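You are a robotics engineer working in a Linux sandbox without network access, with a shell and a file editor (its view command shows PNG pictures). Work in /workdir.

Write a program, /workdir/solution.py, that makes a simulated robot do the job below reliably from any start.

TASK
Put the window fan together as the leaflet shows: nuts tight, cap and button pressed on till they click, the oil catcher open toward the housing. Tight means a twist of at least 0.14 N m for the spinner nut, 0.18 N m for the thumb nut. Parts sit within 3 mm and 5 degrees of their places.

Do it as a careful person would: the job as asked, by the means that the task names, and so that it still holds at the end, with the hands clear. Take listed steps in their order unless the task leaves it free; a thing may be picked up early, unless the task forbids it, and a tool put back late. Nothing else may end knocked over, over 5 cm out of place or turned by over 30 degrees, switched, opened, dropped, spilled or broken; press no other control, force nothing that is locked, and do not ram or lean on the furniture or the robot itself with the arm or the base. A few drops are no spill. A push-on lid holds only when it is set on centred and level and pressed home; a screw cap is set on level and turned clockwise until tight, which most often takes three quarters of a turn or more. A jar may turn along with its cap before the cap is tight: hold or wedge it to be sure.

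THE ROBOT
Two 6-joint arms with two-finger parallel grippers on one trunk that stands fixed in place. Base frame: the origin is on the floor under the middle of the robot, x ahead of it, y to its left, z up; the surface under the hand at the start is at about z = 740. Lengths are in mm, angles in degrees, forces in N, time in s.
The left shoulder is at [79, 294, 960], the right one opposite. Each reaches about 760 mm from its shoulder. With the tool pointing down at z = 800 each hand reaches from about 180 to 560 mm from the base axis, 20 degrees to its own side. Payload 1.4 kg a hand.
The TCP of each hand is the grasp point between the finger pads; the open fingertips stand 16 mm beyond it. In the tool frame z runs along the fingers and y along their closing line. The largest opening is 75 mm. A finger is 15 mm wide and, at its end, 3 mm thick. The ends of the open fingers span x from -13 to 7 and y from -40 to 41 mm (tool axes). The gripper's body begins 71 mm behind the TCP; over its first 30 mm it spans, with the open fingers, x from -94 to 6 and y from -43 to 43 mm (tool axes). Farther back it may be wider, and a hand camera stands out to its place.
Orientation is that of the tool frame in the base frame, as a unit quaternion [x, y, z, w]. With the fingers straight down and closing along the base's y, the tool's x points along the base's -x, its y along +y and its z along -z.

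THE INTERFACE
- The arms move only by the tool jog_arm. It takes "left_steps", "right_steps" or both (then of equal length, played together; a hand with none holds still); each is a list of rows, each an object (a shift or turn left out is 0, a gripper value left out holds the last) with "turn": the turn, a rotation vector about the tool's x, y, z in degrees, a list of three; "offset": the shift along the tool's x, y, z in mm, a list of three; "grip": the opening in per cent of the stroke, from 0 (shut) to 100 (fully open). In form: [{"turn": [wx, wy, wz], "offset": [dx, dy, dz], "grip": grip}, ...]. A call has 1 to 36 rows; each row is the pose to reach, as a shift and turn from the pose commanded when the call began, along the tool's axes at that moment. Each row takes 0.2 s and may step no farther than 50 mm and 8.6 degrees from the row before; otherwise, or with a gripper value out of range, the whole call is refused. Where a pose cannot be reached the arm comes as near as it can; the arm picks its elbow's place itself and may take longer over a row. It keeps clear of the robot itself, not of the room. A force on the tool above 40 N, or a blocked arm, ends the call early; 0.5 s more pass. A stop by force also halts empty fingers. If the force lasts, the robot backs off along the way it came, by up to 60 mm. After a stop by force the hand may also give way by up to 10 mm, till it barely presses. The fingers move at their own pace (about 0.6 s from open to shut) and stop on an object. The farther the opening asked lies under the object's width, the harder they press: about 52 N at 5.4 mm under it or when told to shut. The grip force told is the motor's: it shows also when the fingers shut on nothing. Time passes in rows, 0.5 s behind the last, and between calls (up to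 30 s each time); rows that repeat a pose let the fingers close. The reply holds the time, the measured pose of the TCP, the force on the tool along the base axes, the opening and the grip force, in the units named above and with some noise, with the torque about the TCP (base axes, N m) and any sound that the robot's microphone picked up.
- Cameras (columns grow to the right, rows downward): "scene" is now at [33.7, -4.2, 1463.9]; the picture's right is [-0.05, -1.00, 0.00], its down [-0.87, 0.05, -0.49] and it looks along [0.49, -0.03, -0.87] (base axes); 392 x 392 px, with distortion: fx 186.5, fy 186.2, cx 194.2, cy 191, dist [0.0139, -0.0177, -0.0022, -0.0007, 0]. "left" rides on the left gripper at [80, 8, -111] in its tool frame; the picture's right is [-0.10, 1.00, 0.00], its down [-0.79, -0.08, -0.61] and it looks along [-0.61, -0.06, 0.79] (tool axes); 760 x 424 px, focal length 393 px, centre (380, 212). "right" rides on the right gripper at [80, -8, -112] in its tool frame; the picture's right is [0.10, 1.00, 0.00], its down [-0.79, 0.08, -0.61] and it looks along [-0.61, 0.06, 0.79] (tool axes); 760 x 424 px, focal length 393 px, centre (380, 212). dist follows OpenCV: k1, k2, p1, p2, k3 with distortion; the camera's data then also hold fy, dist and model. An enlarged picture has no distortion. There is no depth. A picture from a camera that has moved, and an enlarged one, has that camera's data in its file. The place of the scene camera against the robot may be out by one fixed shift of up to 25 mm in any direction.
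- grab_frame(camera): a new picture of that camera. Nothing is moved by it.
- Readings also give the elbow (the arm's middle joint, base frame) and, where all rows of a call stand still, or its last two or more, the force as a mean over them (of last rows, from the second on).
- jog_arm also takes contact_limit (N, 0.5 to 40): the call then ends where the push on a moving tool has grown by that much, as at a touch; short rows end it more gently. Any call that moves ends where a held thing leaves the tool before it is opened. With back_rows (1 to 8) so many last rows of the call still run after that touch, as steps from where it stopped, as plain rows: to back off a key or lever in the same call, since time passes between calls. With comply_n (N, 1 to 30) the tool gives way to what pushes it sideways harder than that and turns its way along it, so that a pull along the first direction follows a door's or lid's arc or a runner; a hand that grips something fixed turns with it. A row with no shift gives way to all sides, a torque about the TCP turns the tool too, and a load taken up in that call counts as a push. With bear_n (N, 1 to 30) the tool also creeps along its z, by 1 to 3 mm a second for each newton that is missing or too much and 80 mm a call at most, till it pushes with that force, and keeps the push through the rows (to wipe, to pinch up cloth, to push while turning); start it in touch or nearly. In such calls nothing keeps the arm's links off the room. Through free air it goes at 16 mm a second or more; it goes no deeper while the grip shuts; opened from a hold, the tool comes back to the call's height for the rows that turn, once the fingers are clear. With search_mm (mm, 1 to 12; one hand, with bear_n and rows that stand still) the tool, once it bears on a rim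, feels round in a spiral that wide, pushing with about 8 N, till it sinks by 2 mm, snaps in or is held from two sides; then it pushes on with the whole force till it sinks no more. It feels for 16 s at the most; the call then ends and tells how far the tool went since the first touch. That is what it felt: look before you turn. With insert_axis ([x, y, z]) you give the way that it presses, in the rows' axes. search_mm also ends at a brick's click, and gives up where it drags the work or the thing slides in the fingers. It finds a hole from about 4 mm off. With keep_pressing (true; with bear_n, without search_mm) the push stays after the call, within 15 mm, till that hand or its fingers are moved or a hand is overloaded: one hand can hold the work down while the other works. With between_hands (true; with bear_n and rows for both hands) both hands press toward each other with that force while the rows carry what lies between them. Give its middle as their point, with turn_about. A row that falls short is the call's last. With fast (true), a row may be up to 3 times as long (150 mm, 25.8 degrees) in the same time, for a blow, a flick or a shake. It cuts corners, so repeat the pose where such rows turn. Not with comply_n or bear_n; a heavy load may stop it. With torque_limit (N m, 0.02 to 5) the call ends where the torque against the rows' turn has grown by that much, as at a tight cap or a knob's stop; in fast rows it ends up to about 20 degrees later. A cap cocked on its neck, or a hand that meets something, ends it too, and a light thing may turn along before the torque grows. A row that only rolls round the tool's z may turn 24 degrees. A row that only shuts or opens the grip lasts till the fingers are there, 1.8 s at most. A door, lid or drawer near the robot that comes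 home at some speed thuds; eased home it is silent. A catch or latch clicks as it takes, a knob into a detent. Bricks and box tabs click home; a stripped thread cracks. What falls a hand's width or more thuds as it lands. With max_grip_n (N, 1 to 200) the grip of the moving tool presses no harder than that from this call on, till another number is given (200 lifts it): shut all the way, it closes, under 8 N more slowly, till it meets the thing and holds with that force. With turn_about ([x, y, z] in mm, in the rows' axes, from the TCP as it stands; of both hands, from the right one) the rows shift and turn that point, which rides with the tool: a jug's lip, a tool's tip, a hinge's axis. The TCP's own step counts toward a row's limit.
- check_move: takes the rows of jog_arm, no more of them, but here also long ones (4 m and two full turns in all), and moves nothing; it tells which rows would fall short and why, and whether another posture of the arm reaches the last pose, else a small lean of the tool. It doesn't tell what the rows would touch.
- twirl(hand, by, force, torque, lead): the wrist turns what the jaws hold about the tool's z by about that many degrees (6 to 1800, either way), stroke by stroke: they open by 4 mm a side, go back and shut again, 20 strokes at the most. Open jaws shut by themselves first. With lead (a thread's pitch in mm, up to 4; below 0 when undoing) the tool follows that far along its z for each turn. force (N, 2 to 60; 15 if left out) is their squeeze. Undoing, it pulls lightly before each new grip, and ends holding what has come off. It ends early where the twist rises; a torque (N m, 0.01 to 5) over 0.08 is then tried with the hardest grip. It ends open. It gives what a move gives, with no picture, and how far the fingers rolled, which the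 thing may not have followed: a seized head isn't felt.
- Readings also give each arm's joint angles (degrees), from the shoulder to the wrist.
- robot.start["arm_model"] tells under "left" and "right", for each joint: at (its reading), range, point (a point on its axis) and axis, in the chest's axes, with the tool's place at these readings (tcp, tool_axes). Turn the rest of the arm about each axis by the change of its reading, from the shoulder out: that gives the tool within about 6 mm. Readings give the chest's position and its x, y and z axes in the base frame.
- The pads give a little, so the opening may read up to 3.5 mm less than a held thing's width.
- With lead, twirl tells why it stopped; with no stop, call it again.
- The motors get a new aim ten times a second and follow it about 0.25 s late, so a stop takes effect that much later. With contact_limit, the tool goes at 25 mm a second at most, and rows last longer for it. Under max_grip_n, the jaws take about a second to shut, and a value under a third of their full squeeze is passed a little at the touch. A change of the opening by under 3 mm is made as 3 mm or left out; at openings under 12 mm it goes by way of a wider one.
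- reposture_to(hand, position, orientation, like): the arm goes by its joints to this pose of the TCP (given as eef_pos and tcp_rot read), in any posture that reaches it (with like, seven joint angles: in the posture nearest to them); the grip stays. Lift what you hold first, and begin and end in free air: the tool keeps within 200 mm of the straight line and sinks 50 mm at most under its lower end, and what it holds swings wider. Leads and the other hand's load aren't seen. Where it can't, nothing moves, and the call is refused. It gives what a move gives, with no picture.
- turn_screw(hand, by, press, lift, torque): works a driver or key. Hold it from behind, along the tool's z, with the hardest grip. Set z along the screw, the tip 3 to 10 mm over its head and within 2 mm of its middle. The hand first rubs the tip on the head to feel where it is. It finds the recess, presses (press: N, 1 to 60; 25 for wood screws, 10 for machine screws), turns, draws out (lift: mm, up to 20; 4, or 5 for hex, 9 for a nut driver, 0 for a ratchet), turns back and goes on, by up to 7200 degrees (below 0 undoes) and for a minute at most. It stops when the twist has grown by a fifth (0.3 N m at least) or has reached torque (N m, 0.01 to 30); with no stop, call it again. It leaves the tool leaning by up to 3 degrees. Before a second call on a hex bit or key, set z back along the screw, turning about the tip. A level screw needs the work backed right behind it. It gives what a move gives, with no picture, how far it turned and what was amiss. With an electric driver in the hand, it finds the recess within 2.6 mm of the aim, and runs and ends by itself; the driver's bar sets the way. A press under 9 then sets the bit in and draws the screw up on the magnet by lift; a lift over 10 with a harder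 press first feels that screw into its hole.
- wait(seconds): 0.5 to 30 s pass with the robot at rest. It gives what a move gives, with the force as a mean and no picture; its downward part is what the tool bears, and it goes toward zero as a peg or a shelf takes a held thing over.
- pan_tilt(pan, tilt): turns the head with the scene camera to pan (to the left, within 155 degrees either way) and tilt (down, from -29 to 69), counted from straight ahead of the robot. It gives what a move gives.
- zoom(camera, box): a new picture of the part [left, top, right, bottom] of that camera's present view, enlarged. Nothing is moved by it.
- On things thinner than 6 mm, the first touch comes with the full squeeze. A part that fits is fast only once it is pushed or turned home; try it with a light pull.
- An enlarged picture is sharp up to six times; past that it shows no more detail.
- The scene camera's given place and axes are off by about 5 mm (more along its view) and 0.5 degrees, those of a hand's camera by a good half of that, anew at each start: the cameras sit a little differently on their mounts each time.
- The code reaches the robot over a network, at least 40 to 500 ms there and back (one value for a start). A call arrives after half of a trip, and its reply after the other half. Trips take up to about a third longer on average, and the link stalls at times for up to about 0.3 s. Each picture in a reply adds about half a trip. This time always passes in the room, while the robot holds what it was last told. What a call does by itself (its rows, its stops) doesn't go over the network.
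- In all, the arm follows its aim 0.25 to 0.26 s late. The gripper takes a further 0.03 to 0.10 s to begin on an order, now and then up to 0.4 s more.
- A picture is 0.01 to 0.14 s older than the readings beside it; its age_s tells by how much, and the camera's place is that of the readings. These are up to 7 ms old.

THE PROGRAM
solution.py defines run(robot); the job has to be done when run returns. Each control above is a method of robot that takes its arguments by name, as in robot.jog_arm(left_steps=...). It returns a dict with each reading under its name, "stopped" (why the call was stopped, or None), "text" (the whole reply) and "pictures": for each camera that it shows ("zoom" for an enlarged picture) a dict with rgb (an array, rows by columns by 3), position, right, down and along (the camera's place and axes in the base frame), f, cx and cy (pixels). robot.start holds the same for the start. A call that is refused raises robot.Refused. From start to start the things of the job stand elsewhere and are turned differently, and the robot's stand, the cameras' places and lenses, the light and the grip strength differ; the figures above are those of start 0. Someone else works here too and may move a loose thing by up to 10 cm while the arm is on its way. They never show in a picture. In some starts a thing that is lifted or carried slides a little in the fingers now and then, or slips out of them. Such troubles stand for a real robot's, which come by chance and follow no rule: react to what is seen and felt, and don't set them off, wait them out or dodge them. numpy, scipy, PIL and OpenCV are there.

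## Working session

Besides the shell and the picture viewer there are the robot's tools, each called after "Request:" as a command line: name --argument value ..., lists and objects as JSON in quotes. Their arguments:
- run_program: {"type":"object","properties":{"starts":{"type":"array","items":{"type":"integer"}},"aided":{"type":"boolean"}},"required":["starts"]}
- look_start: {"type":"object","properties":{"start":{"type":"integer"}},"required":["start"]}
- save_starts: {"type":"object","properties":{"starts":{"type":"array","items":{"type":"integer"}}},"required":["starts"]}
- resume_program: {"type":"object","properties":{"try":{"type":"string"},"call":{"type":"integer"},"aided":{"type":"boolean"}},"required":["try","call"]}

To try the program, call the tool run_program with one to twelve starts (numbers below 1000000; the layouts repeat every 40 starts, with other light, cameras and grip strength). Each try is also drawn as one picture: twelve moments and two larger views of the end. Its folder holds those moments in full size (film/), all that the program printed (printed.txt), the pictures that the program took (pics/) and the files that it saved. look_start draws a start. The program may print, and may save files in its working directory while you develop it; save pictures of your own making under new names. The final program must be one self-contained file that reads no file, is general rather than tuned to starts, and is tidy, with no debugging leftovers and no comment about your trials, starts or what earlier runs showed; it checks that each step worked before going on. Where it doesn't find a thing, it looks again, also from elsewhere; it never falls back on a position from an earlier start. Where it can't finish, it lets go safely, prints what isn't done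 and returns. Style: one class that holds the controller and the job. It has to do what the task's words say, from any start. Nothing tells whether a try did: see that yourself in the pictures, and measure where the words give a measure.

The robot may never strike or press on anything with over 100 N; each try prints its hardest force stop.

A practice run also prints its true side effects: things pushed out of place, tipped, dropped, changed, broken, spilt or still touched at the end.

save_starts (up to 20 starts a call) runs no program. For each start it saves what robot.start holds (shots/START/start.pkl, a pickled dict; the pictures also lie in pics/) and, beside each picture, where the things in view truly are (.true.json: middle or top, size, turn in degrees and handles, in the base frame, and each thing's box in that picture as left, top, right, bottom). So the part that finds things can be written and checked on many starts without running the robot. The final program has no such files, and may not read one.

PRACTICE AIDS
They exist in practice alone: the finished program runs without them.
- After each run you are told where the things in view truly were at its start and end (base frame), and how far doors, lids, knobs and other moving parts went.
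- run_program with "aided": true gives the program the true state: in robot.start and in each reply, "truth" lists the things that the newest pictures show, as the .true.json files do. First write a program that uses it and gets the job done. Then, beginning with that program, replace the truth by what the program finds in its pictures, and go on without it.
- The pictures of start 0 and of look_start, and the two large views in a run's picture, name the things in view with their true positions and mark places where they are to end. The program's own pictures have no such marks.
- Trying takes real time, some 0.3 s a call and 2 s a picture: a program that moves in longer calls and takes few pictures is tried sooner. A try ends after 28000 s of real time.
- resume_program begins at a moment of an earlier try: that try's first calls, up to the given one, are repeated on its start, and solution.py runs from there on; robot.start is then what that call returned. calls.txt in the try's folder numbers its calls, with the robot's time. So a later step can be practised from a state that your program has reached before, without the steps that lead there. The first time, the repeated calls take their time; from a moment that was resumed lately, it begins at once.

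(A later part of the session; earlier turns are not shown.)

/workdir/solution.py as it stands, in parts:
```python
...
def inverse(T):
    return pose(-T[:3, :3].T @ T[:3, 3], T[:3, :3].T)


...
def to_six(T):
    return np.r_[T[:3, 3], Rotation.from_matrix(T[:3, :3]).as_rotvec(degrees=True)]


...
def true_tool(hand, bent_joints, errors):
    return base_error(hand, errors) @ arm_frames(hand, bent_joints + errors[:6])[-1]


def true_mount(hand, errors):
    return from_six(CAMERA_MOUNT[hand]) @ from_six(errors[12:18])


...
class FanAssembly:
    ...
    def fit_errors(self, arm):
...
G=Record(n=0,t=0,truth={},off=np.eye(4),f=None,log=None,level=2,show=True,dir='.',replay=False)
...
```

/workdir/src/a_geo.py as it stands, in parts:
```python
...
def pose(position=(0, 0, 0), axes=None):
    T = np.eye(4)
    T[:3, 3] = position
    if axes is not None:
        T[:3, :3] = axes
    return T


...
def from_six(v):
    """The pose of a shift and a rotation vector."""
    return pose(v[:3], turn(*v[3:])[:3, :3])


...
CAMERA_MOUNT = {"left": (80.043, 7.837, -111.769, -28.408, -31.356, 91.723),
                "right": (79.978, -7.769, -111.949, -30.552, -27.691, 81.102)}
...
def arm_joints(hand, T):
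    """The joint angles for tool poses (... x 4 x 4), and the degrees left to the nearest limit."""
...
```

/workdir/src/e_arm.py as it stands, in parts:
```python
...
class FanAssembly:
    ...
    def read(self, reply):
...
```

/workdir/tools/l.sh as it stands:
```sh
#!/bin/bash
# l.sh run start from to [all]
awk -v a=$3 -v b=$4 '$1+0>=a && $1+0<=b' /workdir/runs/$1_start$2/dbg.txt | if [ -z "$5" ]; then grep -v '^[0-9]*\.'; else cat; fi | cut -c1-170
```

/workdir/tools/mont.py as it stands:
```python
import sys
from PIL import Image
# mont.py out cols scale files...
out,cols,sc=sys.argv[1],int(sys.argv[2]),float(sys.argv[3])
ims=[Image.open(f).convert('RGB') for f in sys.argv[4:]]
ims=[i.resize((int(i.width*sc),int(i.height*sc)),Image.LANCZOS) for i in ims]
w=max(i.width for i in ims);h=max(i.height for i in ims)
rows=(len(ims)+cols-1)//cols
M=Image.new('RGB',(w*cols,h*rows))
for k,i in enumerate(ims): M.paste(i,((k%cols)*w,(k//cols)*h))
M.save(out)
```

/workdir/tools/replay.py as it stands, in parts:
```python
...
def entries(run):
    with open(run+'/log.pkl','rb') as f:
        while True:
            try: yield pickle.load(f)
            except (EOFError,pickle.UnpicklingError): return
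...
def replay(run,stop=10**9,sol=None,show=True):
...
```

```bash
cd /workdir && ls tmp/STOP 2>/dev/null; nproc; free -g; tools/l.sh 013 1 125 200 all | cut -c1-200
```

```text
2
               total        used        free      shared  buff/cache   available
Mem:               3           0           3           0           0           3
Swap:              0           0           0
126.   options 1/-123:72,0.99 0/-121:71,0.99 89/152:26,0.74
126 inspect brass spacer 0.99 [308.3 275.6 745.9] tilt 1 dir -123 yaw 0.0 | err [ 1.6 2.5 -0.1] tilt 0 yaw -175.0
127.   settle 2.95 [-0.82 0.14 0.25 -0.29 -0.18 -0.41]
128.   settle 1.97 [-0.14 -0.52 0.21 -0.19 0.25 -0.4 ]
129.   settle 1.97 [-0.02 0.02 0.34 -0.26 0.24 0.18]
130  gripped 20.70 [-0.1 -1.4 -0.2 0.3 -0.3 0. ]
132 held brass spacer 0.99 [0.88 -0.11 0.41 0.03 0.24 -0.01] 20.70
133 watch 0.90 [457.1 -95.7 804.5] tilt 0 dir 178 yaw -89.9 | err [-0.4 0.3 5.5] tilt 0 yaw -90.0
138  seat using 0.46 509 [3. -6.6 2.6 -0.3] part 0.97 [-0.3 -0. 0.5 -0.1 0. 0.1]
138 TROUBLE the fan isn't where it was
147 plan brass spacer 5.78 direct 5.78 pick 1.39 place 1.38 True
147   way left [0. 0. 12.] 25 [2. 16. 144. 14. 24. 82.] [-44. 65. 50. 38. -2. -3.]
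150.   options 0/-112:69,0.99 0/-107:69,0.98 90/-178:18,0.63
150 inspect brass spacer 0.99 [311.1 274.4 745.3] tilt 0 dir -112 yaw 0.4 | err [ 1.4 1.2 -0.7] tilt 0 yaw -175.0
151.   settle 1.58 [0.03 -0.53 0.26 0.31 0.01 0.17]
152.   settle 0.61 [0.01 -0.36 0.28 -0.15 0.01 -0.36]
153  gripped 20.70 [0.9 -1.2 1.2 0.3 0.1 0.2]
155 held brass spacer 0.98 [0.65 -0.12 -0.25 -0.36 -0.28 0.13] 20.70
156 watch 0.89 [457.1 -95.6 804.5] tilt 0 dir 176 yaw -89.9 | err [-0.4 0.3 5.5] tilt 0 yaw -90.0
160  seat using 0.80 500 [1.4 -1.3 1.6 -0. ] part 0.97 [-0.3 0. 0.4 0. 0. -0. ]
161.   settle 4.22 [-0.25 0.43 -1.81 1.03 0.22 0.02]
162.   settle 2.50 [-0.07 0.34 -1.31 0.68 0.22 0.07]
163.   settle 4.44 [-0.06 0.22 1.05 -0.34 0.14 0.07]
164.   settle 3.05 [-0.01 0.05 -0.89 0.24 0.14 0.07]
166  seat using 0.78 494 [0.4 -0.6 0.5 -0.1] part 0.97 [0. 0. -0. 0. -0.2 -0. ]
167.   settle 1.90 [0.1 -0.11 -0.73 0.63 0.15 0.03]
168.   settle 0.78 [0.1 -0.1 -0.06 0.2 0.14 0.03]
169   lower 57.88 56.60 [-0.4 0.2 56.6 0.1 -0.1 -0. ] T[-1,0,58]/0/-136
170   lower 45.88 44.27 [-0.3 -0. 44.3 -0. -0.1 -0. ] T[-1,0,46]/0/-136
171   lower 33.88 32.26 [-0.2 0.4 32.3 -0.1 -0.1 -0. ] T[-1,0,34]/1/-136
172   lower 21.88 23.60 [-0.5 0.2 23.6 -0.4 -0.2 -0.1] T[-1,0,24]/1/-136
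173   lower 9.88 18.07 [-0.4 -0.6 18.1 -0.5 -0.1 -0. ] T[0,0,20]/1/-136
174   lower -1.80 6.38 [-0.2 -0.5 6.4 -0.4 -0.1 -0. ] T[0,0,8]/1/-136
175   lower -3.80 3.25 [-0.4 0.7 3.2 0. -0.1 -0. ] T[-1,0,6]/1/-136
176   lower -5.80 2.00 [-0.4 -0.3 2. -0.2 -0.1 -0. ] T[0,0,4]/1/-136
177   lower -7.80 -0.10 [-0.3 -0.4 -0.1 -0.2 -0.1 -0. ] T[0,0,2]/1/-136
182  seat using 0.84 392 [-0.3 -0.4 0.1 0.1] part 0.96 [-0.3 0.9 -4. -0.4 -0. -0. ]
182  gap [0.5 0.2 0. ] 0.42 T[0,0,0]/0/-136
182 DONE brass spacer T[0,0,0]/0/-136 t 417.60
182 plan grease ring 4.67 direct 4.67 pick 2.23 place 1.60 True
182   way left [0. -78.1 48. ] -5 [-7. 68. 40. 69. -5. 105.] [-48. 54. 62. 61. -5. 103.]
185.   options 1/-84:107,0.94
185 inspect grease ring 0.94 [677.7 272.9 777.2] tilt 1 dir -84 yaw -0.0 | err [5.9 0.9 1.2] tilt 0 yaw -90.0
186.   settle 13.73 [-0.3 -4.06 7.07 -0.78 -0.02 -0.07]
187.   settle 13.57 [-0.17 -3.56 6.01 -0.2 0.38 -0.03]
188.   settle 2.69 [-0.07 -2.55 3.99 -2.47 0.12 -0.03]
189.   settle 6.84 [0.08 -0.84 3.27 -1.07 -0.03 0.04]
190.   settle 10.53 [0.07 0.84 1. 0.67 -0.11 0.03]
191.   settle 9.69 [0.07 1.35 -0.27 1.43 -0.11 0.03]
192.   settle 7.98 [0.09 1.41 -0.55 1.24 -0.11 0.03]
193.   settle 8.68 [0.09 0.92 0.43 0.76 -0.11 0.03]
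193 TROUBLE the hand doesn't get to its place
195 plan grease ring 4.69 direct 4.69 pick 2.43 place 1.60 True
195   way left [0. 78.1 48. ] -5 [-0. 69. 38. 70. 3. -109.] [-39. 55. 60. 62. 5. -98.]
196 TEXT ['left hand out of reach, approached as far as the arm can: row 18 (row 18: joint 4 at its end (1 is at the shoulder); short by 3.0 mm and 5.0 degrees)']
197 TROUBLE the arm was stopped on its way
199 plan grease ring 4.69 direct 4.69 pick 2.43 place 1.60 True
199   way left [0. 78.1 48. ] -5 [-0. 69. 38. 70. 3. -109.] [-39. 55. 60. 62. 5. -98.]
```

```bash
cd /workdir && tools/l.sh 013 2 20 70 all | grep -v spot | cut -c1-200 | grep -v found
```

```text
22.   sight left [-26.16 33.79 69.62 56.92 1.19 0.98] match 0.87 413.39 [10.85 12.82 17.86 4.25 -1.25 -1.81]
22.   errors [0.04 0.26 0.17 3.6 0.33 -1.9 13.7 -1.71 -2.61 0.01 -0.81 0. -2.5 0.54 1.39 -0.03 -0.12 -0. ] chi 0.07
24.   sight left [-44.04 18.83 106.8 20.28 -26.25 -61.34] match 0.92 480.82 [-0.31 -0.65 0.64 0.14 0.01 -0.02]
24.   errors [0.08 0.1 -0.01 3.95 0.41 -1.87 14.54 -2.12 -4.53 -0.01 -0.81 0. -2.58 0.59 1.39 0. -0.1 0.02] chi 0.15
27.   sight left [-11.12 20.58 102.67 21.93 26.05 64.25] match 0.86 508.82 [1.2 -0.4 -0.06 -0.01 -0.3 -0.3 ]
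27.   errors [0.18 0.1 -0.02 3.85 0.41 -1.88 13.83 -2.85 -3.6 0.16 -0.76 0.01 -2.46 0.79 1.37 0.09 -0.15 -0.02] chi 0.38
29.   sight left [-12.93 41.64 58.78 59.38 23.56 99.3 ] match 0.91 458.82 [2.15 0.79 -0.05 -0.2 -0.32 -0.08]
29.   errors [0.26 0.08 -0.3 4.03 0.42 -1.87 12.77 -2.89 -4.26 0.28 -0.72 0.01 -2.33 0.88 1.45 0.09 -0.23 -0.05] chi 0.55
31.   sight left [-40.23 46.21 63.41 49.36 -22.53 86.03] match 0.93 289.61 [-0.98 0.72 0.35 0.07 0.22 0.19]
31.   errors [0.14 0.03 -0.37 3.98 0.39 -1.93 12.78 -1.87 -3.55 0.34 -0.51 0.01 -2.44 0.8 1.46 0.03 -0.18 -0.01] chi 0.56
36.   sight right [38.31 33.78 75.44 44.06 7.68 59.16] match 0.80 445.60 [20.31 -14.1 -22.82 -6.32 -1.02 -1.73]
36.   errors [0.21 -0.36 -0.15 -5.23 1.44 -2.5 -26.49 2.91 -4.44 -0.06 -1.37 0.01 1.5 -1.78 -3.63 0.01 0.03 -0.07] chi 0.16
39.   sight right [42.42 75.22 17.29 81.78 19.51 -84.93] match 0.43 394.94 [9.49 -5.69 -13.3 -1.15 -0.19 -1.7 ]
41.   sight right [25.6 44.09 61.14 57.16 -11.49 -59.21] match 0.84 433.76 [-9.16 13.6 17.03 1.32 1.29 0.08]
41.   errors [0.57 0.85 -0.65 -6.13 4.36 -2.87 -36.52 1.83 4.59 0.96 0.36 0.02 -0.03 -1.62 -3.55 0.07 0.96 0.36] chi 2.87
44.   sight right [20.48 68.9 15.93 89.1 -26.18 86.7 ] match 0.45 407.81 [10.79 -34.03 -22.56 -3.99 -2.09 0.73]
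46.   sight right [43.12 66.12 21.66 84.9 18.65 95.79] match 0.83 498.25 [-15.97 16.32 19.57 2.58 0.98 0.54]
46.   errors [-0.12 1.44 -2.84 -3.82 1.1 -2.85 -40.26 -3.39 -2.6 -1.32 -0.57 -0.01 1.52 -1.8 -3.27 -0.08 -0.02 -0.08] chi 3.95
46 TROUBLE a hand's camera doesn't find the housing
59 watch 0.90 [547.3 35.3 804.5] tilt 0 dir -149 yaw -87.0 | err [-0.2 -0. 5.5] tilt 0 yaw -87.0
62.   sight right [30.63 25.27 97.06 22.02 -3.03 -22.4 ] match 0.86 501.08 [8.93 -10.24 -15.67 -1.39 -1.25 -0.02]
62.   errors [-0.25 2.66 -3.61 -6.53 1.55 -3.06 -46.14 -3.98 15.23 -1.1 0.53 -0.01 1.32 -2.48 -3.15 -0.38 0.18 -0.05] chi 4.04
64.   sight right [25.8 42.07 60.87 56.85 -13.41 24.1 ] match 0.83 434.52 [3.47 -2.49 -4.47 -0.06 -0.12 -0.07]
64.   errors [-0.61 1.89 -2.76 -6.19 0.96 -3.09 -42.51 0.68 10.69 -1.16 -0.16 -0.02 1.27 -2.32 -3.23 -0.32 0.27 -0.04] chi 3.90
64 hook left 1.70 [-30. 66. 47. 55. -3. -17.] 16 99.48
```

```bash
cd /workdir && grep -h -E 'sight |errors' runs/013_start2/dbg.txt | tail -12 | cut -c1-200; python tools/mont.py tmp/m.png 3 0.7 runs/013_start2/o0036_cal.jpg runs/013_start2/o0039_cal.jpg runs/013_start2/o0041_cal.jpg runs/013_start2/o0046_cal.jpg runs/013_start1/o0138_seat0.jpg runs/013_start1/o0138_seat1.jpg; for s in 0 1 5 7 8 15; do grep -h 'errors' runs/013_start$s/dbg.txt | awk '{printf "%s ",$NF}'; echo; done
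```

```text
128.   sight right [49.13 38.78 62.49 65.63 19.45 -85.56] match 0.82 444.80 [-0.77 -7.93 -3.76 -1.3 -0.07 -0.24]
128.   errors [-0.02 1.74 -1.62 -6.54 1.64 -2.93 -36.91 -0.93 7.76 -0.24 -0.68 -0. 1.49 -1.87 -3.47 -0. 0.1 -0.08] chi 3.86
131.   sight right [59.98 44.91 64.07 67.28 35.95 102.52] match 0.89 457.66 [-1.81 -2.51 -0.24 -0.2 -0. 0.04]
131.   errors [0.11 1.5 -1.34 -6.3 1.62 -2.75 -34.47 -1.1 5.18 -0.15 -0.95 0. 1.51 -1.88 -3.38 -0.03 0.08 -0.09] chi 3.62
134.   sight right [23.17 52.48 55.97 65.75 -39.97 -93.47] match 0.88 447.43 [-3.67 4.7 3.15 0.11 0.41 0.25]
134.   errors [0.46 2.15 -1.63 -6.94 1.89 -2.26 -35.9 -5.7 11.28 -0.39 -0.66 0.02 1.57 -1.9 -3.17 -0.07 0.24 -0.15] chi 3.43
139.   sight left [-30.99 -10.34 138.36 8.54 -1.55 26.08] match 0.89 458.86 [-0.54 -0.44 0.9 0.01 -0.09 -0.14]
139.   errors [0.21 -0.08 -0.44 4.19 0.39 -1.87 12.93 -2.7 -4.8 0.32 -0.52 0.01 -2.44 0.85 1.47 0.04 -0.19 -0.01] chi 0.55
141.   sight left [-16.63 24.08 100.8 35.36 23.5 -80.21] match 0.94 345.30 [0.9 -0.71 -0.2 -0.19 -0.34 -0.12]
141.   errors [0.18 -0.22 -0.45 4.21 0.42 -1.97 13.19 -2.4 -4.73 0.48 -0.44 0.01 -2.44 0.73 1.43 -0.02 -0.2 -0.01] chi 0.55
143.   sight left [-46.75 29.94 73.29 67.12 -19.09 -72.79] match 0.92 452.38 [0.06 0.51 -0.5 0.13 0.14 -0.02]
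143.   errors [0.2 -0.29 -0.49 4.28 0.42 -1.94 13.14 -2.5 -4.94 0.48 -0.38 0.01 -2.45 0.77 1.46 -0.01 -0.2 -0.01] chi 0.53
0.06 0.39 0.64 0.72 0.67 0.05 0.27 0.35 0.44 0.40 0.45 0.47 0.47 0.68 0.66 0.68 
0.05 0.20 0.43 0.39 0.57 0.05 0.42 0.58 0.56 0.56 0.54 0.56 0.56 0.63 0.60 0.60 
0.11 0.32 0.55 0.60 0.60 0.14 0.29 0.65 0.72 0.73 0.73 0.72 0.72 0.61 0.60 0.57 
0.11 0.36 0.43 0.52 0.17 0.26 0.72 0.77 0.75 0.76 0.78 0.74 0.55 0.54 0.57 0.58 
0.05 0.48 0.50 0.54 0.49 0.07 0.69 0.60 0.67 0.62 0.81 0.82 0.78 0.58 0.58 0.57 
0.05 0.22 0.41 0.47 0.52 0.06 0.37 0.49 0.53 0.51 0.51 0.53 0.51 0.54 0.59 0.61 
```

View /workdir/tmp/m.png

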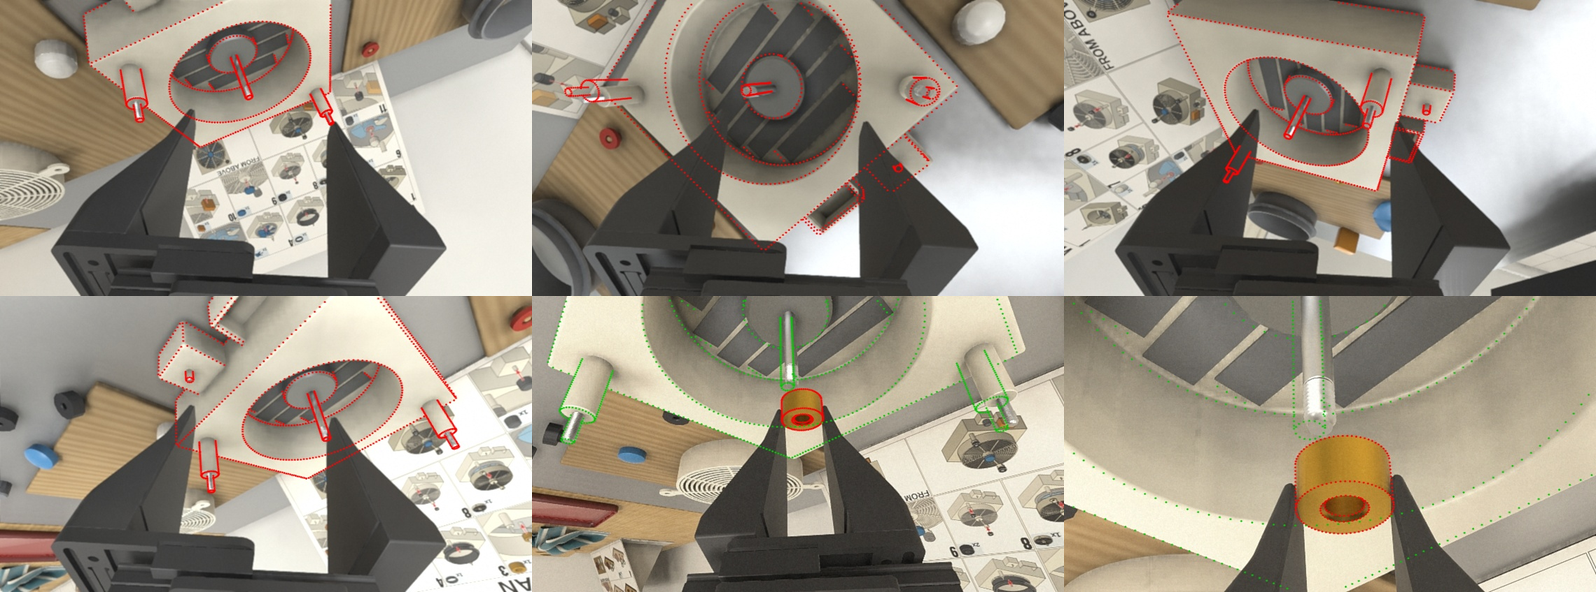

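```bash
cd /workdir && cat > tools/j.py <<'EOF'
# j.py run start from to hand : commanded (composed) vs read joints
import sys; sys.path.insert(0,'/workdir/tools')
from replay import entries
exec(''.join(open('/workdir/src/'+f).read() for f in ('a_geo.py','b_shape.py','c_things.py')))
np.set_printoptions(precision=1,suppress=True,linewidth=200)
run,st,a,b,h=sys.argv[1:6]; aim=None
for n,(name,kw,r) in enumerate(entries(f'/workdir/runs/{run}_start{st}')):
    if n>int(b): break
    if isinstance(r,str) or h+'_eef_pos' not in r:
        if n>=int(a) and not isinstance(r,str): print(n,name,kw.get('camera'),r.get('t'),[ (np.array(v['position']),v.get('age_s')) for v in r['pictures'].values()])
        continue
    T=pose(r[h+'_eef_pos'],Rotation.from_quat(r[h+'_tcp_rot']).as_matrix()); rows=kw.get(h+'_steps',[])
    if aim is None: aim=T
    if name=='reposture_to' and kw['hand']==h: aim=pose(kw['position'],Rotation.from_quat(kw['orientation']).as_matrix())
    if rows: aim=aim@from_six(np.r_[rows[-1]['offset'],rows[-1]['turn']])
    if n>=int(a): print(' '.join(' '.join(str(x) for x in (n,name[:3],len(rows),r['t'],'cmd',arm_joints(h,aim)[0],'d',arm_joints(h,T)[0]-arm_joints(h,aim)[0],'ja',r[h+'_joint angles'][1:5],'F',r[h+'_contact_force'],'cam',(T@from_six(CAMERA_MOUNT[h]))[:3,3])).split()))
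EOF
python tools/j.py 013 2 33 47 right; python tools/j.py 013 1 132 139 left; python tools/j.py 013 1 183 194 left
```

```text
33 jog 0 62.8 cmd [-60.4 -12.6 91.6 82.5 -0.4 0.4] d [-0.1 0.3 0.3 -0.5 0.3 -0.5] ja [-12.3, 0.0, 91.8, 82.0] F [0.0, -0.5, -0.1] cam [ 110.4 -405.4 1160.4]
34 jog 21 67.7 cmd [-8. 12.8 82.7 61.7 4.5 31.6] d [-0.4 -0.7 0.9 0.5 -0.4 -0.4] ja [12.1, 0.0, 83.5, 62.2] F [-1.9, 0.3, 0.1] cam [ 338.2 -287. 1089.6]
35 jog 20 72.3 cmd [38.7 34.7 74.6 43.7 8.2 59.9] d [-0.2 -0.8 0.9 0.4 -0.4 -0.7] ja [33.8, 0.0, 75.4, 44.1] F [-1.0, -1.9, -0.1] cam [329.3 34.5 997.1]
36 grab_frame right None [(array([329.6,  34.9, 997.3]), 0.04)]
37 jog 15 77.6 cmd [ 40.9 55.5 45.6 63.1 14.3 -15.6] d [-0.1 -1. 0.7 -0.3 -0.3 0.6] ja [54.5, 0.0, 46.4, 62.8] F [0.9, 0.0, 0.1] cam [401.7 -73.4 980.3]
38 jog 15 81.2 cmd [ 42.9 75. 18.6 80.4 19.9 -85.3] d [-0.3 0.3 -1.3 1.3 -0.3 0.3] ja [74.5, 0.0, 18.8, 81.0] F [-1.3, -1.2, 0.7] cam [540.2 -42.2 992.8]
39 grab_frame right None [(array([540.2, -42. , 994.9]), 0.027)]
40 jog 19 86.2 cmd [ 25.1 43.3 58.5 57.2 -12.1 -58.8] d [ 0.3 0.8 2.7 -0.1 0.5 -0.4] ja [44.0, 0.0, 61.2, 57.1] F [1.2, 0.5, -0.9] cam [ 505.3 -196.1 983.9]
41 grab_frame right None [(array([ 504.5, -196.2,  982.7]), 0.027)]
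42 jog 16 91.4 cmd [ 22.4 56.4 36.8 73.8 -19.9 19.1] d [ 0.3 -1.1 1.2 -1.1 0.4 -0.6] ja [55.3, 0.0, 38.0, 72.8] F [3.1, 1.2, -0.2] cam [ 407.2 -103. 1015.8]
43 jog 15 95.0 cmd [ 19.9 66.7 18.6 87.5 -26.7 87.3] d [ 0.4 2.2 -2.7 1.7 0.4 -0.5] ja [68.4, 0.0, 16.9, 88.6] F [2.5, -0.3, -1.1] cam [ 479.9 -1.1 1067.3]
44 grab_frame right None [(array([ 479.8,   -0.8, 1066.8]), 0.021)]
45 jog 13 98.6 cmd [43.6 67.5 18.6 86.3 19.1 96.2] d [-0.3 -1.4 3.1 -1.4 -0.4 -0.3] ja [66.1, 0.0, 21.7, 84.9] F [-3.3, -2.5, -1.0] cam [377. 136.2 972.7]
46 grab_frame right None [(array([377. , 135.9, 972.7]), 0.027)]
47 jog 3 100.6 cmd [43.6 67.5 18.6 86.3 19.1 96.2] d [-0.3 -1.3 2.4 -1.3 -0.4 -0.3] ja [66.1, 0.0, 21.2, 84.8] F [-2.1, -2.1, -0.3] cam [377.6 136.9 974.9]
132 zoom left None [(array([257.2, 161.1, 852.4]), 0.037)]
133 zoom scene None [(array([  35. ,    0.1, 1464.9]), 0.035)]
134 jog 17 314.9 cmd [-24.8 27.5 97.7 44. -17.3 -54.7] d [ 0.6 -0.2 -0.4 -0.4 -0.8 -0.2] ja [27.3, 0.0, 97.3, 43.6] F [-3.8, 2.4, -0.1] cam [332.2 94.8 936.4]
135 jog 17 319.2 cmd [-37.2 54.4 47.9 59.6 -7.3 -21.8] d [ 0.7 0.7 -2.5 0.8 -0.6 -0.1] ja [55.0, 0.0, 45.6, 60.2] F [-4.7, 3.6, -1.4] cam [379.7 25.1 960.7]
136 jog 16 323.3 cmd [-44.5 62.2 34.4 54.3 -1.6 -2.7] d [ 0.6 2.7 -3.9 2.3 -0.4 0.2] ja [64.6, 0.0, 31.1, 56.2] F [4.3, -3.4, -0.3] cam [393.8 -15.5 936.8]
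137 grab_frame left None [(array([393. , -14.4, 935.1]), 0.03)]
138 zoom left None [(array([393. , -14.4, 935.1]), 0.032)]
139 jog 18 329.1 cmd [-43.5 63. 20.7 72.8 -2.2 -2.1] d [ 0.1 1.5 -0.3 -0.9 0.1 -0.1] ja [65.1, 0.0, 19.1, 72.7] F [1.0, -1.8, -1.4] cam [378.3 6. 988.5]
183 jog 23 425.5 cmd [-43.8 25. 93.7 32.6 -1.3 -2.6] d [ 0.1 1.2 -0.9 0.4 -0.5 -0.1] ja [26.3, 0.0, 92.8, 33.0] F [1.7, -1.6, -0.6] cam [301.5 74.5 958.5]
184 jog 23 431.0 cmd [ -6.2 68.5 30.7 77.9 -5.8 105.3] d [ 0.2 1.1 -3.8 1.4 0.3 -0.2] ja [69.3, 0.0, 27.4, 78.9] F [-4.7, 0.3, 0.4] cam [635.9 362.1 970.8]
185 grab_frame left None [(array([635.6, 362.1, 970.4]), 0.018)]
186 jog 6 433.7 cmd [ -7.1 71.8 28.4 76. -6.4 104.6] d [ 0.5 3.5 -6.7 1.2 0.3 0.2] ja [74.7, 0.0, 22.8, 76.7] F [-9.9, 0.7, 1.3] cam [646.9 356.2 946.1]
187 jog 3 435.2 cmd [ -7.3 70.5 29.2 75.5 -6.4 104.6] d [ 0.6 4.2 -6.4 1.1 -0.1 0.2] ja [74.6, 0.0, 22.8, 76.6] F [-8.2, 2.0, 0.3] cam [646.6 355.2 947.4]
188 jog 3 436.6 cmd [ -7.4 68.4 32.2 75.4 -5.7 104.6] d [ 0.6 5.3 -7.4 3.5 -0.4 0.3] ja [73.7, 0.0, 24.7, 79.0] F [5.5, -0.9, 0.2] cam [639.8 354.6 943.9]
189 jog 3 438.1 cmd [ -7.4 67.5 32.2 73.9 -5.6 104.6] d [ 0.5 4.4 -6.7 3.6 -0.3 0.1] ja [71.9, 0.0, 25.6, 77.5] F [5.9, -0.2, -0.7] cam [641.5 352.9 957.4]
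190 jog 6 440.2 cmd [ -7.4 67. 36.8 69.2 -5.6 104.5] d [ 0.4 2.8 -4.4 2.5 -0.2 0.3] ja [69.7, 0.0, 32.5, 71.6] F [4.0, -1.0, 0.0] cam [642. 352.7 947. ]
191 jog 3 441.7 cmd [ -7.3 68.3 36.8 69.6 -5.7 104.5] d [ 0.4 1. -3.1 1.3 -0.3 0.2] ja [69.3, 0.0, 33.8, 70.8] F [1.2, 0.3, 1.9] cam [641.3 352.8 945.3]
192 jog 3 443.3 cmd [ -7.3 69.1 36.6 70.5 -5.7 104.5] d [ 0.3 0.2 -2.7 0.6 -0.2 0.2] ja [69.4, 0.0, 33.8, 71.2] F [-5.1, 1.1, 0.5] cam [640.3 352.8 944.1]
193 jog 3 444.8 cmd [ -7.2 70. 36.3 71.2 -5.8 104.5] d [ 0.4 -0.2 -3.3 0.4 -0.1 0.3] ja [69.7, 0.0, 33.1, 71.5] F [2.1, -0.5, 2.7] cam [641.2 353.7 944.1]
194 jog 3 446.2 cmd [ -7.2 70.5 36.5 71.7 -5.9 104.6] d [ 0.3 0.7 -3.3 1.3 -0.1 0.3] ja [71.1, 0.0, 33.4, 72.8] F [-4.1, 0.8, -0.4] cam [637.4 353.8 928.1]
```

```bash
cd /workdir && grep -E 'TEXT|TROUBLE' runs/013_start1/dbg.txt | head -5 | cut -c1-250; python tools/j.py 013 1 20 132 left | grep -v -E 'zoom|grab| jog 0 ' | cut -d F -f1 | sed -E 's/ ja .*//'
```

```text
87 TEXT ['stopped in row 6 (right hand): the held thing left the tool; the commanded pose is now the measured one']
138 TROUBLE the fan isn't where it was
193 TROUBLE the hand doesn't get to its place
196 TEXT ['left hand out of reach, approached as far as the arm can: row 18 (row 18: joint 4 at its end (1 is at the shoulder); short by 3.0 mm and 5.0 degrees)']
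197 TROUBLE the arm was stopped on its way
20 jog 21 38.9 cmd [ 8.2 19.1 79.3 54.3 0.9 0.3] d [ 0.2 -0.8 0.8 0.4 0.1 -0.4]
21 jog 20 43.8 cmd [-38.3 46.7 68.3 29.6 1.3 0.6] d [ 0.1 -0.7 0.9 0.4 0.1 -0.5]
23 jog 13 48.2 cmd [-52.6 32.4 85.6 26.2 -25.5 -59.7] d [ 0.3 0.9 -0. 0.3 0.8 0.5]
25 jog 13 52.6 cmd [-37.8 35.1 82.2 28.3 1. 3.4] d [-0.3 -0.9 0.7 -0.4 -0.7 -0.6]
26 jog 13 56.0 cmd [-24.7 36.4 79.8 29.4 24.7 61.1] d [-0.2 -0.8 0.3 -0.4 -0.2 -0.6]
28 jog 16 61.0 cmd [-43.8 60.3 37.3 53.6 -10.6 24.5] d [ 0.3 -1.4 1.4 -1.1 0.8 0.7]
30 jog 12 65.3 cmd [-33.3 57.2 42.6 50.1 10.2 -23.2] d [-0.3 0.8 0.1 0.3 -0.3 0.3]
32 jog 20 71.2 cmd [ 16. 20.4 68.8 67.6 4.2 -10.5] d [ 0.2 0.4 0.5 -1. 0.6 0.2]
33 jog 19 75.8 cmd [ 60.4 -12.6 92.4 82.5 -0.4 0.4] d [-0.4 0.5 -0.3 -0.7 0.4 -0.6]
88 rep 0 199.2 cmd [ 60.4 -12.6 92.4 82.5 -0.4 0.4] d [-0.1 0.1 0.2 -0.5 0.3 -0.4]
116 jog 18 271.4 cmd [17.5 23.9 65.7 75.6 20.3 53.7] d [ 0.4 -0.8 0.2 0.1 -0.4 -0.6]
117 jog 17 275.7 cmd [-22.1 57. 41.2 70.1 39. 103.8] d [ 0.3 -0.2 -1. 0.2 -0.7 -0.5]
119 jog 14 280.3 cmd [-33.1 31.7 82.7 36.6 18.6 35.3] d [ 0.6 1.4 -1.5 0.8 0.3 0.7]
120 jog 13 283.8 cmd [-42.5 11.1 117.5 7.9 1.8 -22.8] d [ 0.8 1.1 -0.6 0.2 0.5 1. ]
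122 jog 19 289.4 cmd [-45.7 36.1 64.9 56.5 -1.1 -91.1] d [ 0.6 -0.5 -0.1 -0.7 0.1 0.9]
124 jog 14 294.9 cmd [-29.3 21.1 103.8 40.2 -13.4 -86. ] d [ 0.2 0.9 -0.4 0. 0.4 -0.3]
125 jog 14 298.6 cmd [-13.7 7.4 141.9 24.8 -25.6 -81.7] d [ 0.6 1.3 -0.9 -0.1 0.6 0.5]
127 jog 6 301.5 cmd [-14.7 12.5 143.4 19.7 -26.4 -82.7] d [ 1. -0.3 -1. 0.4 0.7 0.7]
128 jog 3 303.0 cmd [-15.2 12.6 143.5 19.6 -26.5 -82.9] d [ 0.8 0.2 -1.1 0.5 0.3 0.9]
129 jog 6 305.1 cmd [-15.4 15.9 144.6 14.9 -25.7 -83.2] d [ 0.8 -0. -1.3 0.6 -0.2 0.6]
130 jog 3 306.5 cmd [-15.4 15.9 144.8 14.8 -25.6 -82.5] d [ 0.6 -0.1 -1.2 0.3 -0.5 0.2]
131 jog 8 309.1 cmd [-15. 9.1 142.4 22.8 -25.6 -82.4] d [ 0.5 1.2 -0.2 -0.8 -0.3 0.4]
```

```bash
cd /workdir && cat tools/replay.py; grep -E 'watch|scene|mount' runs/013_start2/dbg.txt | head -6
```

```text
# replay.py rundir [stop call] : runs ./solution.py (or SOL=) on the logged replies; debug goes to tmp/rp
import sys,pickle,os,cv2,numpy as np
class End(BaseException): pass
def entries(run):
    with open(run+'/log.pkl','rb') as f:
        while True:
            try: yield pickle.load(f)
            except (EOFError,pickle.UnpicklingError): return
def unpack(r):
    for v in r['pictures'].values(): v['rgb']=cv2.imdecode(np.frombuffer(v['rgb'],np.uint8),1)
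    return r
def replay(run,stop=10**9,sol=None,show=True):
    g={}; sol=sol or os.environ.get('SOL','/workdir/solution.py'); exec(compile(open(sol).read(),sol,'exec'),g); G=g['G']; G.replay=True; G.show=show; G.dir='/workdir/tmp/rp'; os.system('rm -rf /workdir/tmp/rp; mkdir -p /workdir/tmp/rp'); it=entries(run)
    class R:
        class Refused(Exception): pass
        start=unpack(next(it)[2])
        def __getattr__(s,name):
            def f(**kw):
                G.n+=1; e=next(it,None)
                if e is None or e[0]!=name or G.n>stop: print('replay ends at',G.n,name,e and e[0]); raise End()
                if isinstance(e[2],str): raise s.Refused(e[2])
                g['_note'](e[2]); return unpack(e[2])
            return f
    g['_note'](R.start)
    try: g['run'](R())
    except End: pass
    return g
if __name__=='__main__': replay(sys.argv[1],*map(int,sys.argv[2:]))
6 mount left [-2.5 0.42 1.4 -0.08 -0.14 0.02] 1.00
7 mount right [1.63 -1.64 -3.67 0.08 -0.01 -0.11] 0.98
19 scene [0.85 0.73] [-0. -0. 16.74 -0.23 -0.12 0. ] 0.91 [547.5 35.3 804.5] tilt 0 dir -150 yaw -87.0 | err [-0. -0. 5.5] tilt 0 yaw -87.0
59 watch 0.90 [547.3 35.3 804.5] tilt 0 dir -149 yaw -87.0 | err [-0.2 -0. 5.5] tilt 0 yaw -87.0
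93 watch 0.89 [468.8 47. 804.5] tilt 0 dir -151 yaw -86.3 | err [-0.7 0.6 5.5] tilt 0 yaw -86.0
102 watch 0.91 [469. 47. 804.5] tilt 0 dir -153 yaw -86.3 | err [-0.6 0.7 5.5] tilt 0 yaw -86.0
```

```bash
cd /workdir && cp solution.py old/sol013.py && cat > tmp/a.py <<'EOF'
import sys; sys.path.insert(0,'/workdir/tools')
from replay import *
g=replay('/workdir/runs/013_start2',136,'/workdir/old/sol013.py',False); globals().update(g)
s=G.s; arm=s.arms[1]
def res(errors):
    m=true_mount(arm.hand,errors)
    for q in S:
        r=to_six(inverse(q.truly)@true_tool(arm.hand,q.bent,errors)@m@q.seen); print(q.bent.round(),r,np.linalg.norm(q.weights@r).round(1))
S=list(arm.sightings); res(arm.errors)
for k in range(len(S)):
    arm.sightings=S[:k]+S[k+1:]; e=arm.errors.copy()
    for _ in range(3): s.fit_errors(arm)
    print(k,open('/workdir/tmp/rp/dbg.txt').read().split('\n')[-2]); arm.errors=e
EOF
time python tmp/a.py
```

```text
replay ends at 137 jog_arm jog_arm
[38. 34. 76. 44.  8. 59.] [-0.16 -0.35 -0.69 -0.09 -0.07  0.01] 1.4
[ 26.  45.  61.  57. -11. -59.] [11.11  5.91 12.85  1.02 -1.2   0.17] 31.5
[43. 67. 22. 85. 19. 96.] [14.31 14.74 16.69  1.49 -1.79  0.05] 46.1
[ 31.  26.  97.  22.  -3. -22.] [-0.05 -1.54 -0.32 -0.05  0.16 -0.1 ] 2.6
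[ 26.  43.  61.  57. -13.  24.] [-0.56 -1.   -2.06 -0.05  0.24 -0.01] 4.3
[ 49.  39.  63.  66.  19. -86.] [-3.42 -1.58 -1.09 -0.16  0.29 -0.15] 6.3
[ 60.  45.  64.  67.  36. 103.] [-2.19  0.81  0.33  0.05 -0.18  0.1 ] 3.8
[ 23.  53.  56.  66. -40. -93.] [ 2.2   1.16  0.86 -0.01  0.14  0.35] 4.7
0 137.   errors [0.47 2.1 -1.62 -6.85 1.91 -2.27 -35.74 -5.57 10.56 -0.36 -0.67 0.02 1.59 -1.93 -3.2 -0.08 0.2 -0.15] chi 3.67
1 137.   errors [0.68 1.73 -1.26 -6.87 1.74 -2.06 -32.95 -6.39 9.4 -0.5 -0.85 0.03 1.74 -1.89 -3.34 -0.05 0.09 -0.19] chi 2.98
2 137.   errors [0.61 1.43 -0.21 -7.81 1.94 -2.11 -33.02 -5.22 12.89 -0.47 -0.62 0.02 1.56 -1.83 -3.33 -0.04 0.25 -0.14] chi 2.56
3 137.   errors [0.23 2.15 -1.39 -7.13 1.98 -2.51 -37.07 -3.89 12.29 -0.25 -0.55 0.01 1.4 -1.8 -3.23 -0.01 0.3 -0.1 ] chi 3.64
4 137.   errors [0.52 2.4 -1.86 -6.91 2.11 -2.33 -36.47 -6.29 11.97 -0.2 -0.5 0.02 1.64 -1.83 -3.14 -0.03 0.16 -0.17] chi 3.58
5 137.   errors [0.04 1.82 -2.54 -5.93 1.71 -2.49 -38.63 -3.16 7.25 -0.68 -0.44 0. 1.21 -2.01 -2.99 -0.22 0.47 -0.07] chi 3.45
6 137.   errors [0.44 2.38 -2.01 -7.07 1.92 -2.34 -38.13 -6.29 13.27 -0.51 -0.43 0.02 1.5 -1.91 -3.28 -0.05 0.21 -0.12] chi 3.58
7 137.   errors [0.11 1.5 -1.34 -6.3 1.62 -2.75 -34.46 -1.1 5.18 -0.15 -0.95 0. 1.51 -1.88 -3.38 -0.03 0.08 -0.09] chi 3.62
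real	0m34.668s
user	0m34.865s
sys	0m0.578s
```

```bash
cd /workdir && cat > tmp/a.py <<'EOF'
import sys; sys.path.insert(0,'/workdir/tools')
from replay import *
g=replay('/workdir/runs/013_start2',136,'/workdir/old/sol013.py',False); globals().update(g)
s=G.s; arm=s.arms[1]
def res(errors):
    m=true_mount(arm.hand,errors)
    for q in S:
        r=to_six(inverse(q.truly)@true_tool(arm.hand,q.bent,errors)@m@q.seen); print(q.bent.round(),r,np.linalg.norm(q.weights@r).round(1))
S=list(arm.sightings)
for keep in ([0,3,4,5,6,7],[3,4,5,6,7],[1,2,5,6,7],[1,2]):
    arm.sightings=[S[k] for k in keep]; e=arm.errors.copy()
    for _ in range(4): s.fit_errors(arm)
    print(keep,open('/workdir/tmp/rp/dbg.txt').read().split('\n')[-2]); res(arm.errors); arm.errors=e
for n,(name,kw,r) in enumerate(entries('/workdir/runs/013_start2')):
    if n in (35,40,45,61): print(r['text'])
    if n>70: break
EOF
time python tmp/a.py | grep -v -E '^left|force|width|torque'; python tools/mont.py tmp/m.png 2 1 runs/013_start2/o0036_cal.jpg runs/013_start2/o0041_cal.jpg runs/013_start2/o0046_cal.jpg runs/013_start2/o0064_cal.jpg
```

```text
replay ends at 137 jog_arm jog_arm
[0, 3, 4, 5, 6, 7] 137.   errors [0.77 0.97 0. -7.57 1.77 -1.96 -30.43 -5.5 10.33 -0.61 -0.78 0.03 1.69 -1.8 -3.47 -0.02 0.11 -0.17] chi 1.36
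[38. 34. 76. 44.  8. 59.] [ 0.08  0.19 -0.39 -0.02 -0.13  0.06] 1.0
[ 26.  45.  61.  57. -11. -59.] [12.91  7.36 14.69  1.05 -1.43  0.17] 36.5
[43. 67. 22. 85. 19. 96.] [16.9  17.11 18.92  1.58 -1.89  0.04] 52.9
[ 31.  26.  97.  22.  -3. -22.] [-0.02 -1.16  0.1   0.03  0.   -0.04] 1.7
[ 26.  43.  61.  57. -13.  24.] [ 0.34  0.19 -0.89 -0.1   0.16  0.01] 2.0
[ 49.  39.  63.  66.  19. -86.] [-1.22 -0.73 -0.43  0.05  0.03 -0.08] 2.4
[ 60.  45.  64.  67.  36. 103.] [-0.77  0.43  0.53  0.21 -0.26  0.11] 2.6
[ 23.  53.  56.  66. -40. -93.] [ 4.01  2.44  2.5  -0.06  0.04  0.34] 9.0
[3, 4, 5, 6, 7] 137.   errors [0.8 0.94 0. -7.55 1.77 -1.95 -30.33 -5.53 9.94 -0.62 -0.81 0.03 1.67 -1.85 -3.5 -0.03 0.11 -0.15] chi 1.48
[38. 34. 76. 44.  8. 59.] [ 0.04  0.29 -0.46 -0.01 -0.16  0.07] 1.2
[ 26.  45.  61.  57. -11. -59.] [12.9   7.45 14.65  1.04 -1.44  0.18] 36.5
[43. 67. 22. 85. 19. 96.] [16.88 17.21 18.91  1.58 -1.92  0.05] 53.0
[ 31.  26.  97.  22.  -3. -22.] [-0.03 -1.06  0.01  0.04 -0.01 -0.03] 1.6
[ 26.  43.  61.  57. -13.  24.] [ 0.3   0.29 -0.94 -0.1   0.14  0.02] 2.0
[ 49.  39.  63.  66.  19. -86.] [-1.21 -0.69 -0.51  0.04  0.02 -0.08] 2.4
[ 60.  45.  64.  67.  36. 103.] [-0.76  0.49  0.43  0.21 -0.3   0.12] 2.7
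[ 23.  53.  56.  66. -40. -93.] [ 4.01  2.5   2.41 -0.08  0.03  0.35] 9.0
[1, 2, 5, 6, 7] 137.   errors [-0.37 1.18 -1.91 -4.82 2.92 -3.51 -39.2 4.67 -1.5 0.96 0.1 -0.01 1.78 -1.21 -3.57 0.26 -0.12 -0.15] chi 3.88
[38. 34. 76. 44.  8. 59.] [-7.29 -6.6  -6.72 -0.71  1.02 -0.52] 20.5
[ 26.  45.  61.  57. -11. -59.] [ 7.2   2.56  5.54  0.59 -0.67 -0.34] 16.2
[43. 67. 22. 85. 19. 96.] [ 8.47 11.41 12.63  1.15 -0.53 -0.15] 32.7
[ 31.  26.  97.  22.  -3. -22.] [-3.36 -7.39 -9.25 -0.74  0.84 -1.13] 23.3
[ 26.  43.  61.  57. -13.  24.] [ -7.73  -6.02 -10.18  -0.56   1.26  -0.43] 25.2
[ 49.  39.  63.  66.  19. -86.] [-4.15 -5.67 -2.02 -0.58  0.47 -0.42] 11.9
[ 60.  45.  64.  67.  36. 103.] [-5.03 -1.9   0.23 -0.48  0.76 -0.24] 9.0
[ 23.  53.  56.  66. -40. -93.] [-0.06  2.78 -3.79  0.09  0.32 -0.18] 8.1
[1, 2] 137.   errors [0.53 0.21 -1.64 -2.8 0.6 -2.2 -31.42 -6.97 -14.47 -1.33 -1.58 0.02 1.98 -1.4 -3.48 0.14 -0.38 -0.18] chi 1.07
[38. 34. 76. 44.  8. 59.] [-19.39 -13.99 -17.92  -1.66   1.9    0.34] 51.1
[ 26.  45.  61.  57. -11. -59.] [-1.06 -0.88 -0.22  0.16  0.02  0.13] 2.6
[43. 67. 22. 85. 19. 96.] [ 0.83  1.03  0.51 -0.08  0.2  -0.21] 2.9
[ 31.  26.  97.  22.  -3. -22.] [-12.51 -11.49 -19.63  -1.38   1.51   0.1 ] 46.5
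[ 26.  43.  61.  57. -13.  24.] [-18.14 -11.07 -16.57  -1.32   2.08   0.07] 46.1
[ 49.  39.  63.  66.  19. -86.] [-15.07 -15.8  -16.32  -1.56   1.25   0.06] 44.7
[ 60.  45.  64.  67.  36. 103.] [-12.82 -18.71 -16.96  -2.13   1.45  -0.27] 48.1
[ 23.  53.  56.  66. -40. -93.] [-7.9  -3.81 -6.76 -0.58  1.59 -0.03] 21.2
t: 72.3
right_eef_pos: [447.8, 27.5, 927.2]
right_tcp_rot: [0.19, 0.952, 0.13, 0.201]
right_joint angles: [38.5, 33.8, 0.0, 75.4, 44.1, 97.8, 59.3]
right_elbow: [191.1, -196.0, 1179.0]
right joints allow a turn about the tool's z of: [50.0, -180.0]
chest position: [-0.1, 0.1, 959.8]
chest axes: [[1.0, 0.0, 0.0], [0.0, 1.0, 0.0], [0.0, 0.0, 1.0]]
head pan, tilt: [0.1, 59.9]
t: 86.2
right_eef_pos: [520.7, -85.1, 903.7]
right_tcp_rot: [-0.673, 0.717, 0.051, 0.175]
right_joint angles: [25.5, 44.0, 0.0, 61.2, 57.1, 78.5, -59.1]
right_elbow: [243.9, -213.0, 1150.0]
right joints allow a turn about the tool's z of: [180.0, -50.0]
chest position: [-0.1, 0.1, 959.8]
chest axes: [[1.0, 0.0, 0.0], [0.0, 1.0, 0.0], [0.0, 0.0, 1.0]]
head pan, tilt: [0.1, 59.9]
t: 98.6
right_eef_pos: [460.9, 61.3, 893.1]
right_tcp_rot: [0.445, 0.878, 0.002, 0.174]
right_joint angles: [43.3, 66.1, 0.0, 21.7, 84.9, 108.8, 95.8]
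right_elbow: [249.8, -121.1, 1066.9]
right joints allow a turn about the tool's z of: [20.0, 0.0]
chest position: [-0.1, 0.1, 959.8]
chest axes: [[1.0, 0.0, 0.0], [0.0, 1.0, 0.0], [0.0, 0.0, 1.0]]
head pan, tilt: [0.1, 59.9]
t: 130.0
right_eef_pos: [475.5, -61.3, 898.7]
right_tcp_rot: [-0.434, 0.847, 0.048, 0.303]
right_joint angles: [30.8, 25.3, 0.0, 97.0, 22.1, 86.9, -22.5]
right_elbow: [174.0, -232.0, 1199.0]
right joints allow a turn about the tool's z of: [140.0, -90.0]
chest position: [-0.1, 0.1, 959.8]
chest axes: [[1.0, 0.0, 0.0], [0.0, 1.0, 0.0], [0.0, 0.0, 1.0]]
head pan, tilt: [0.1, 59.9]
real	0m35.286s
user	0m35.708s
sys	0m0.467s
```

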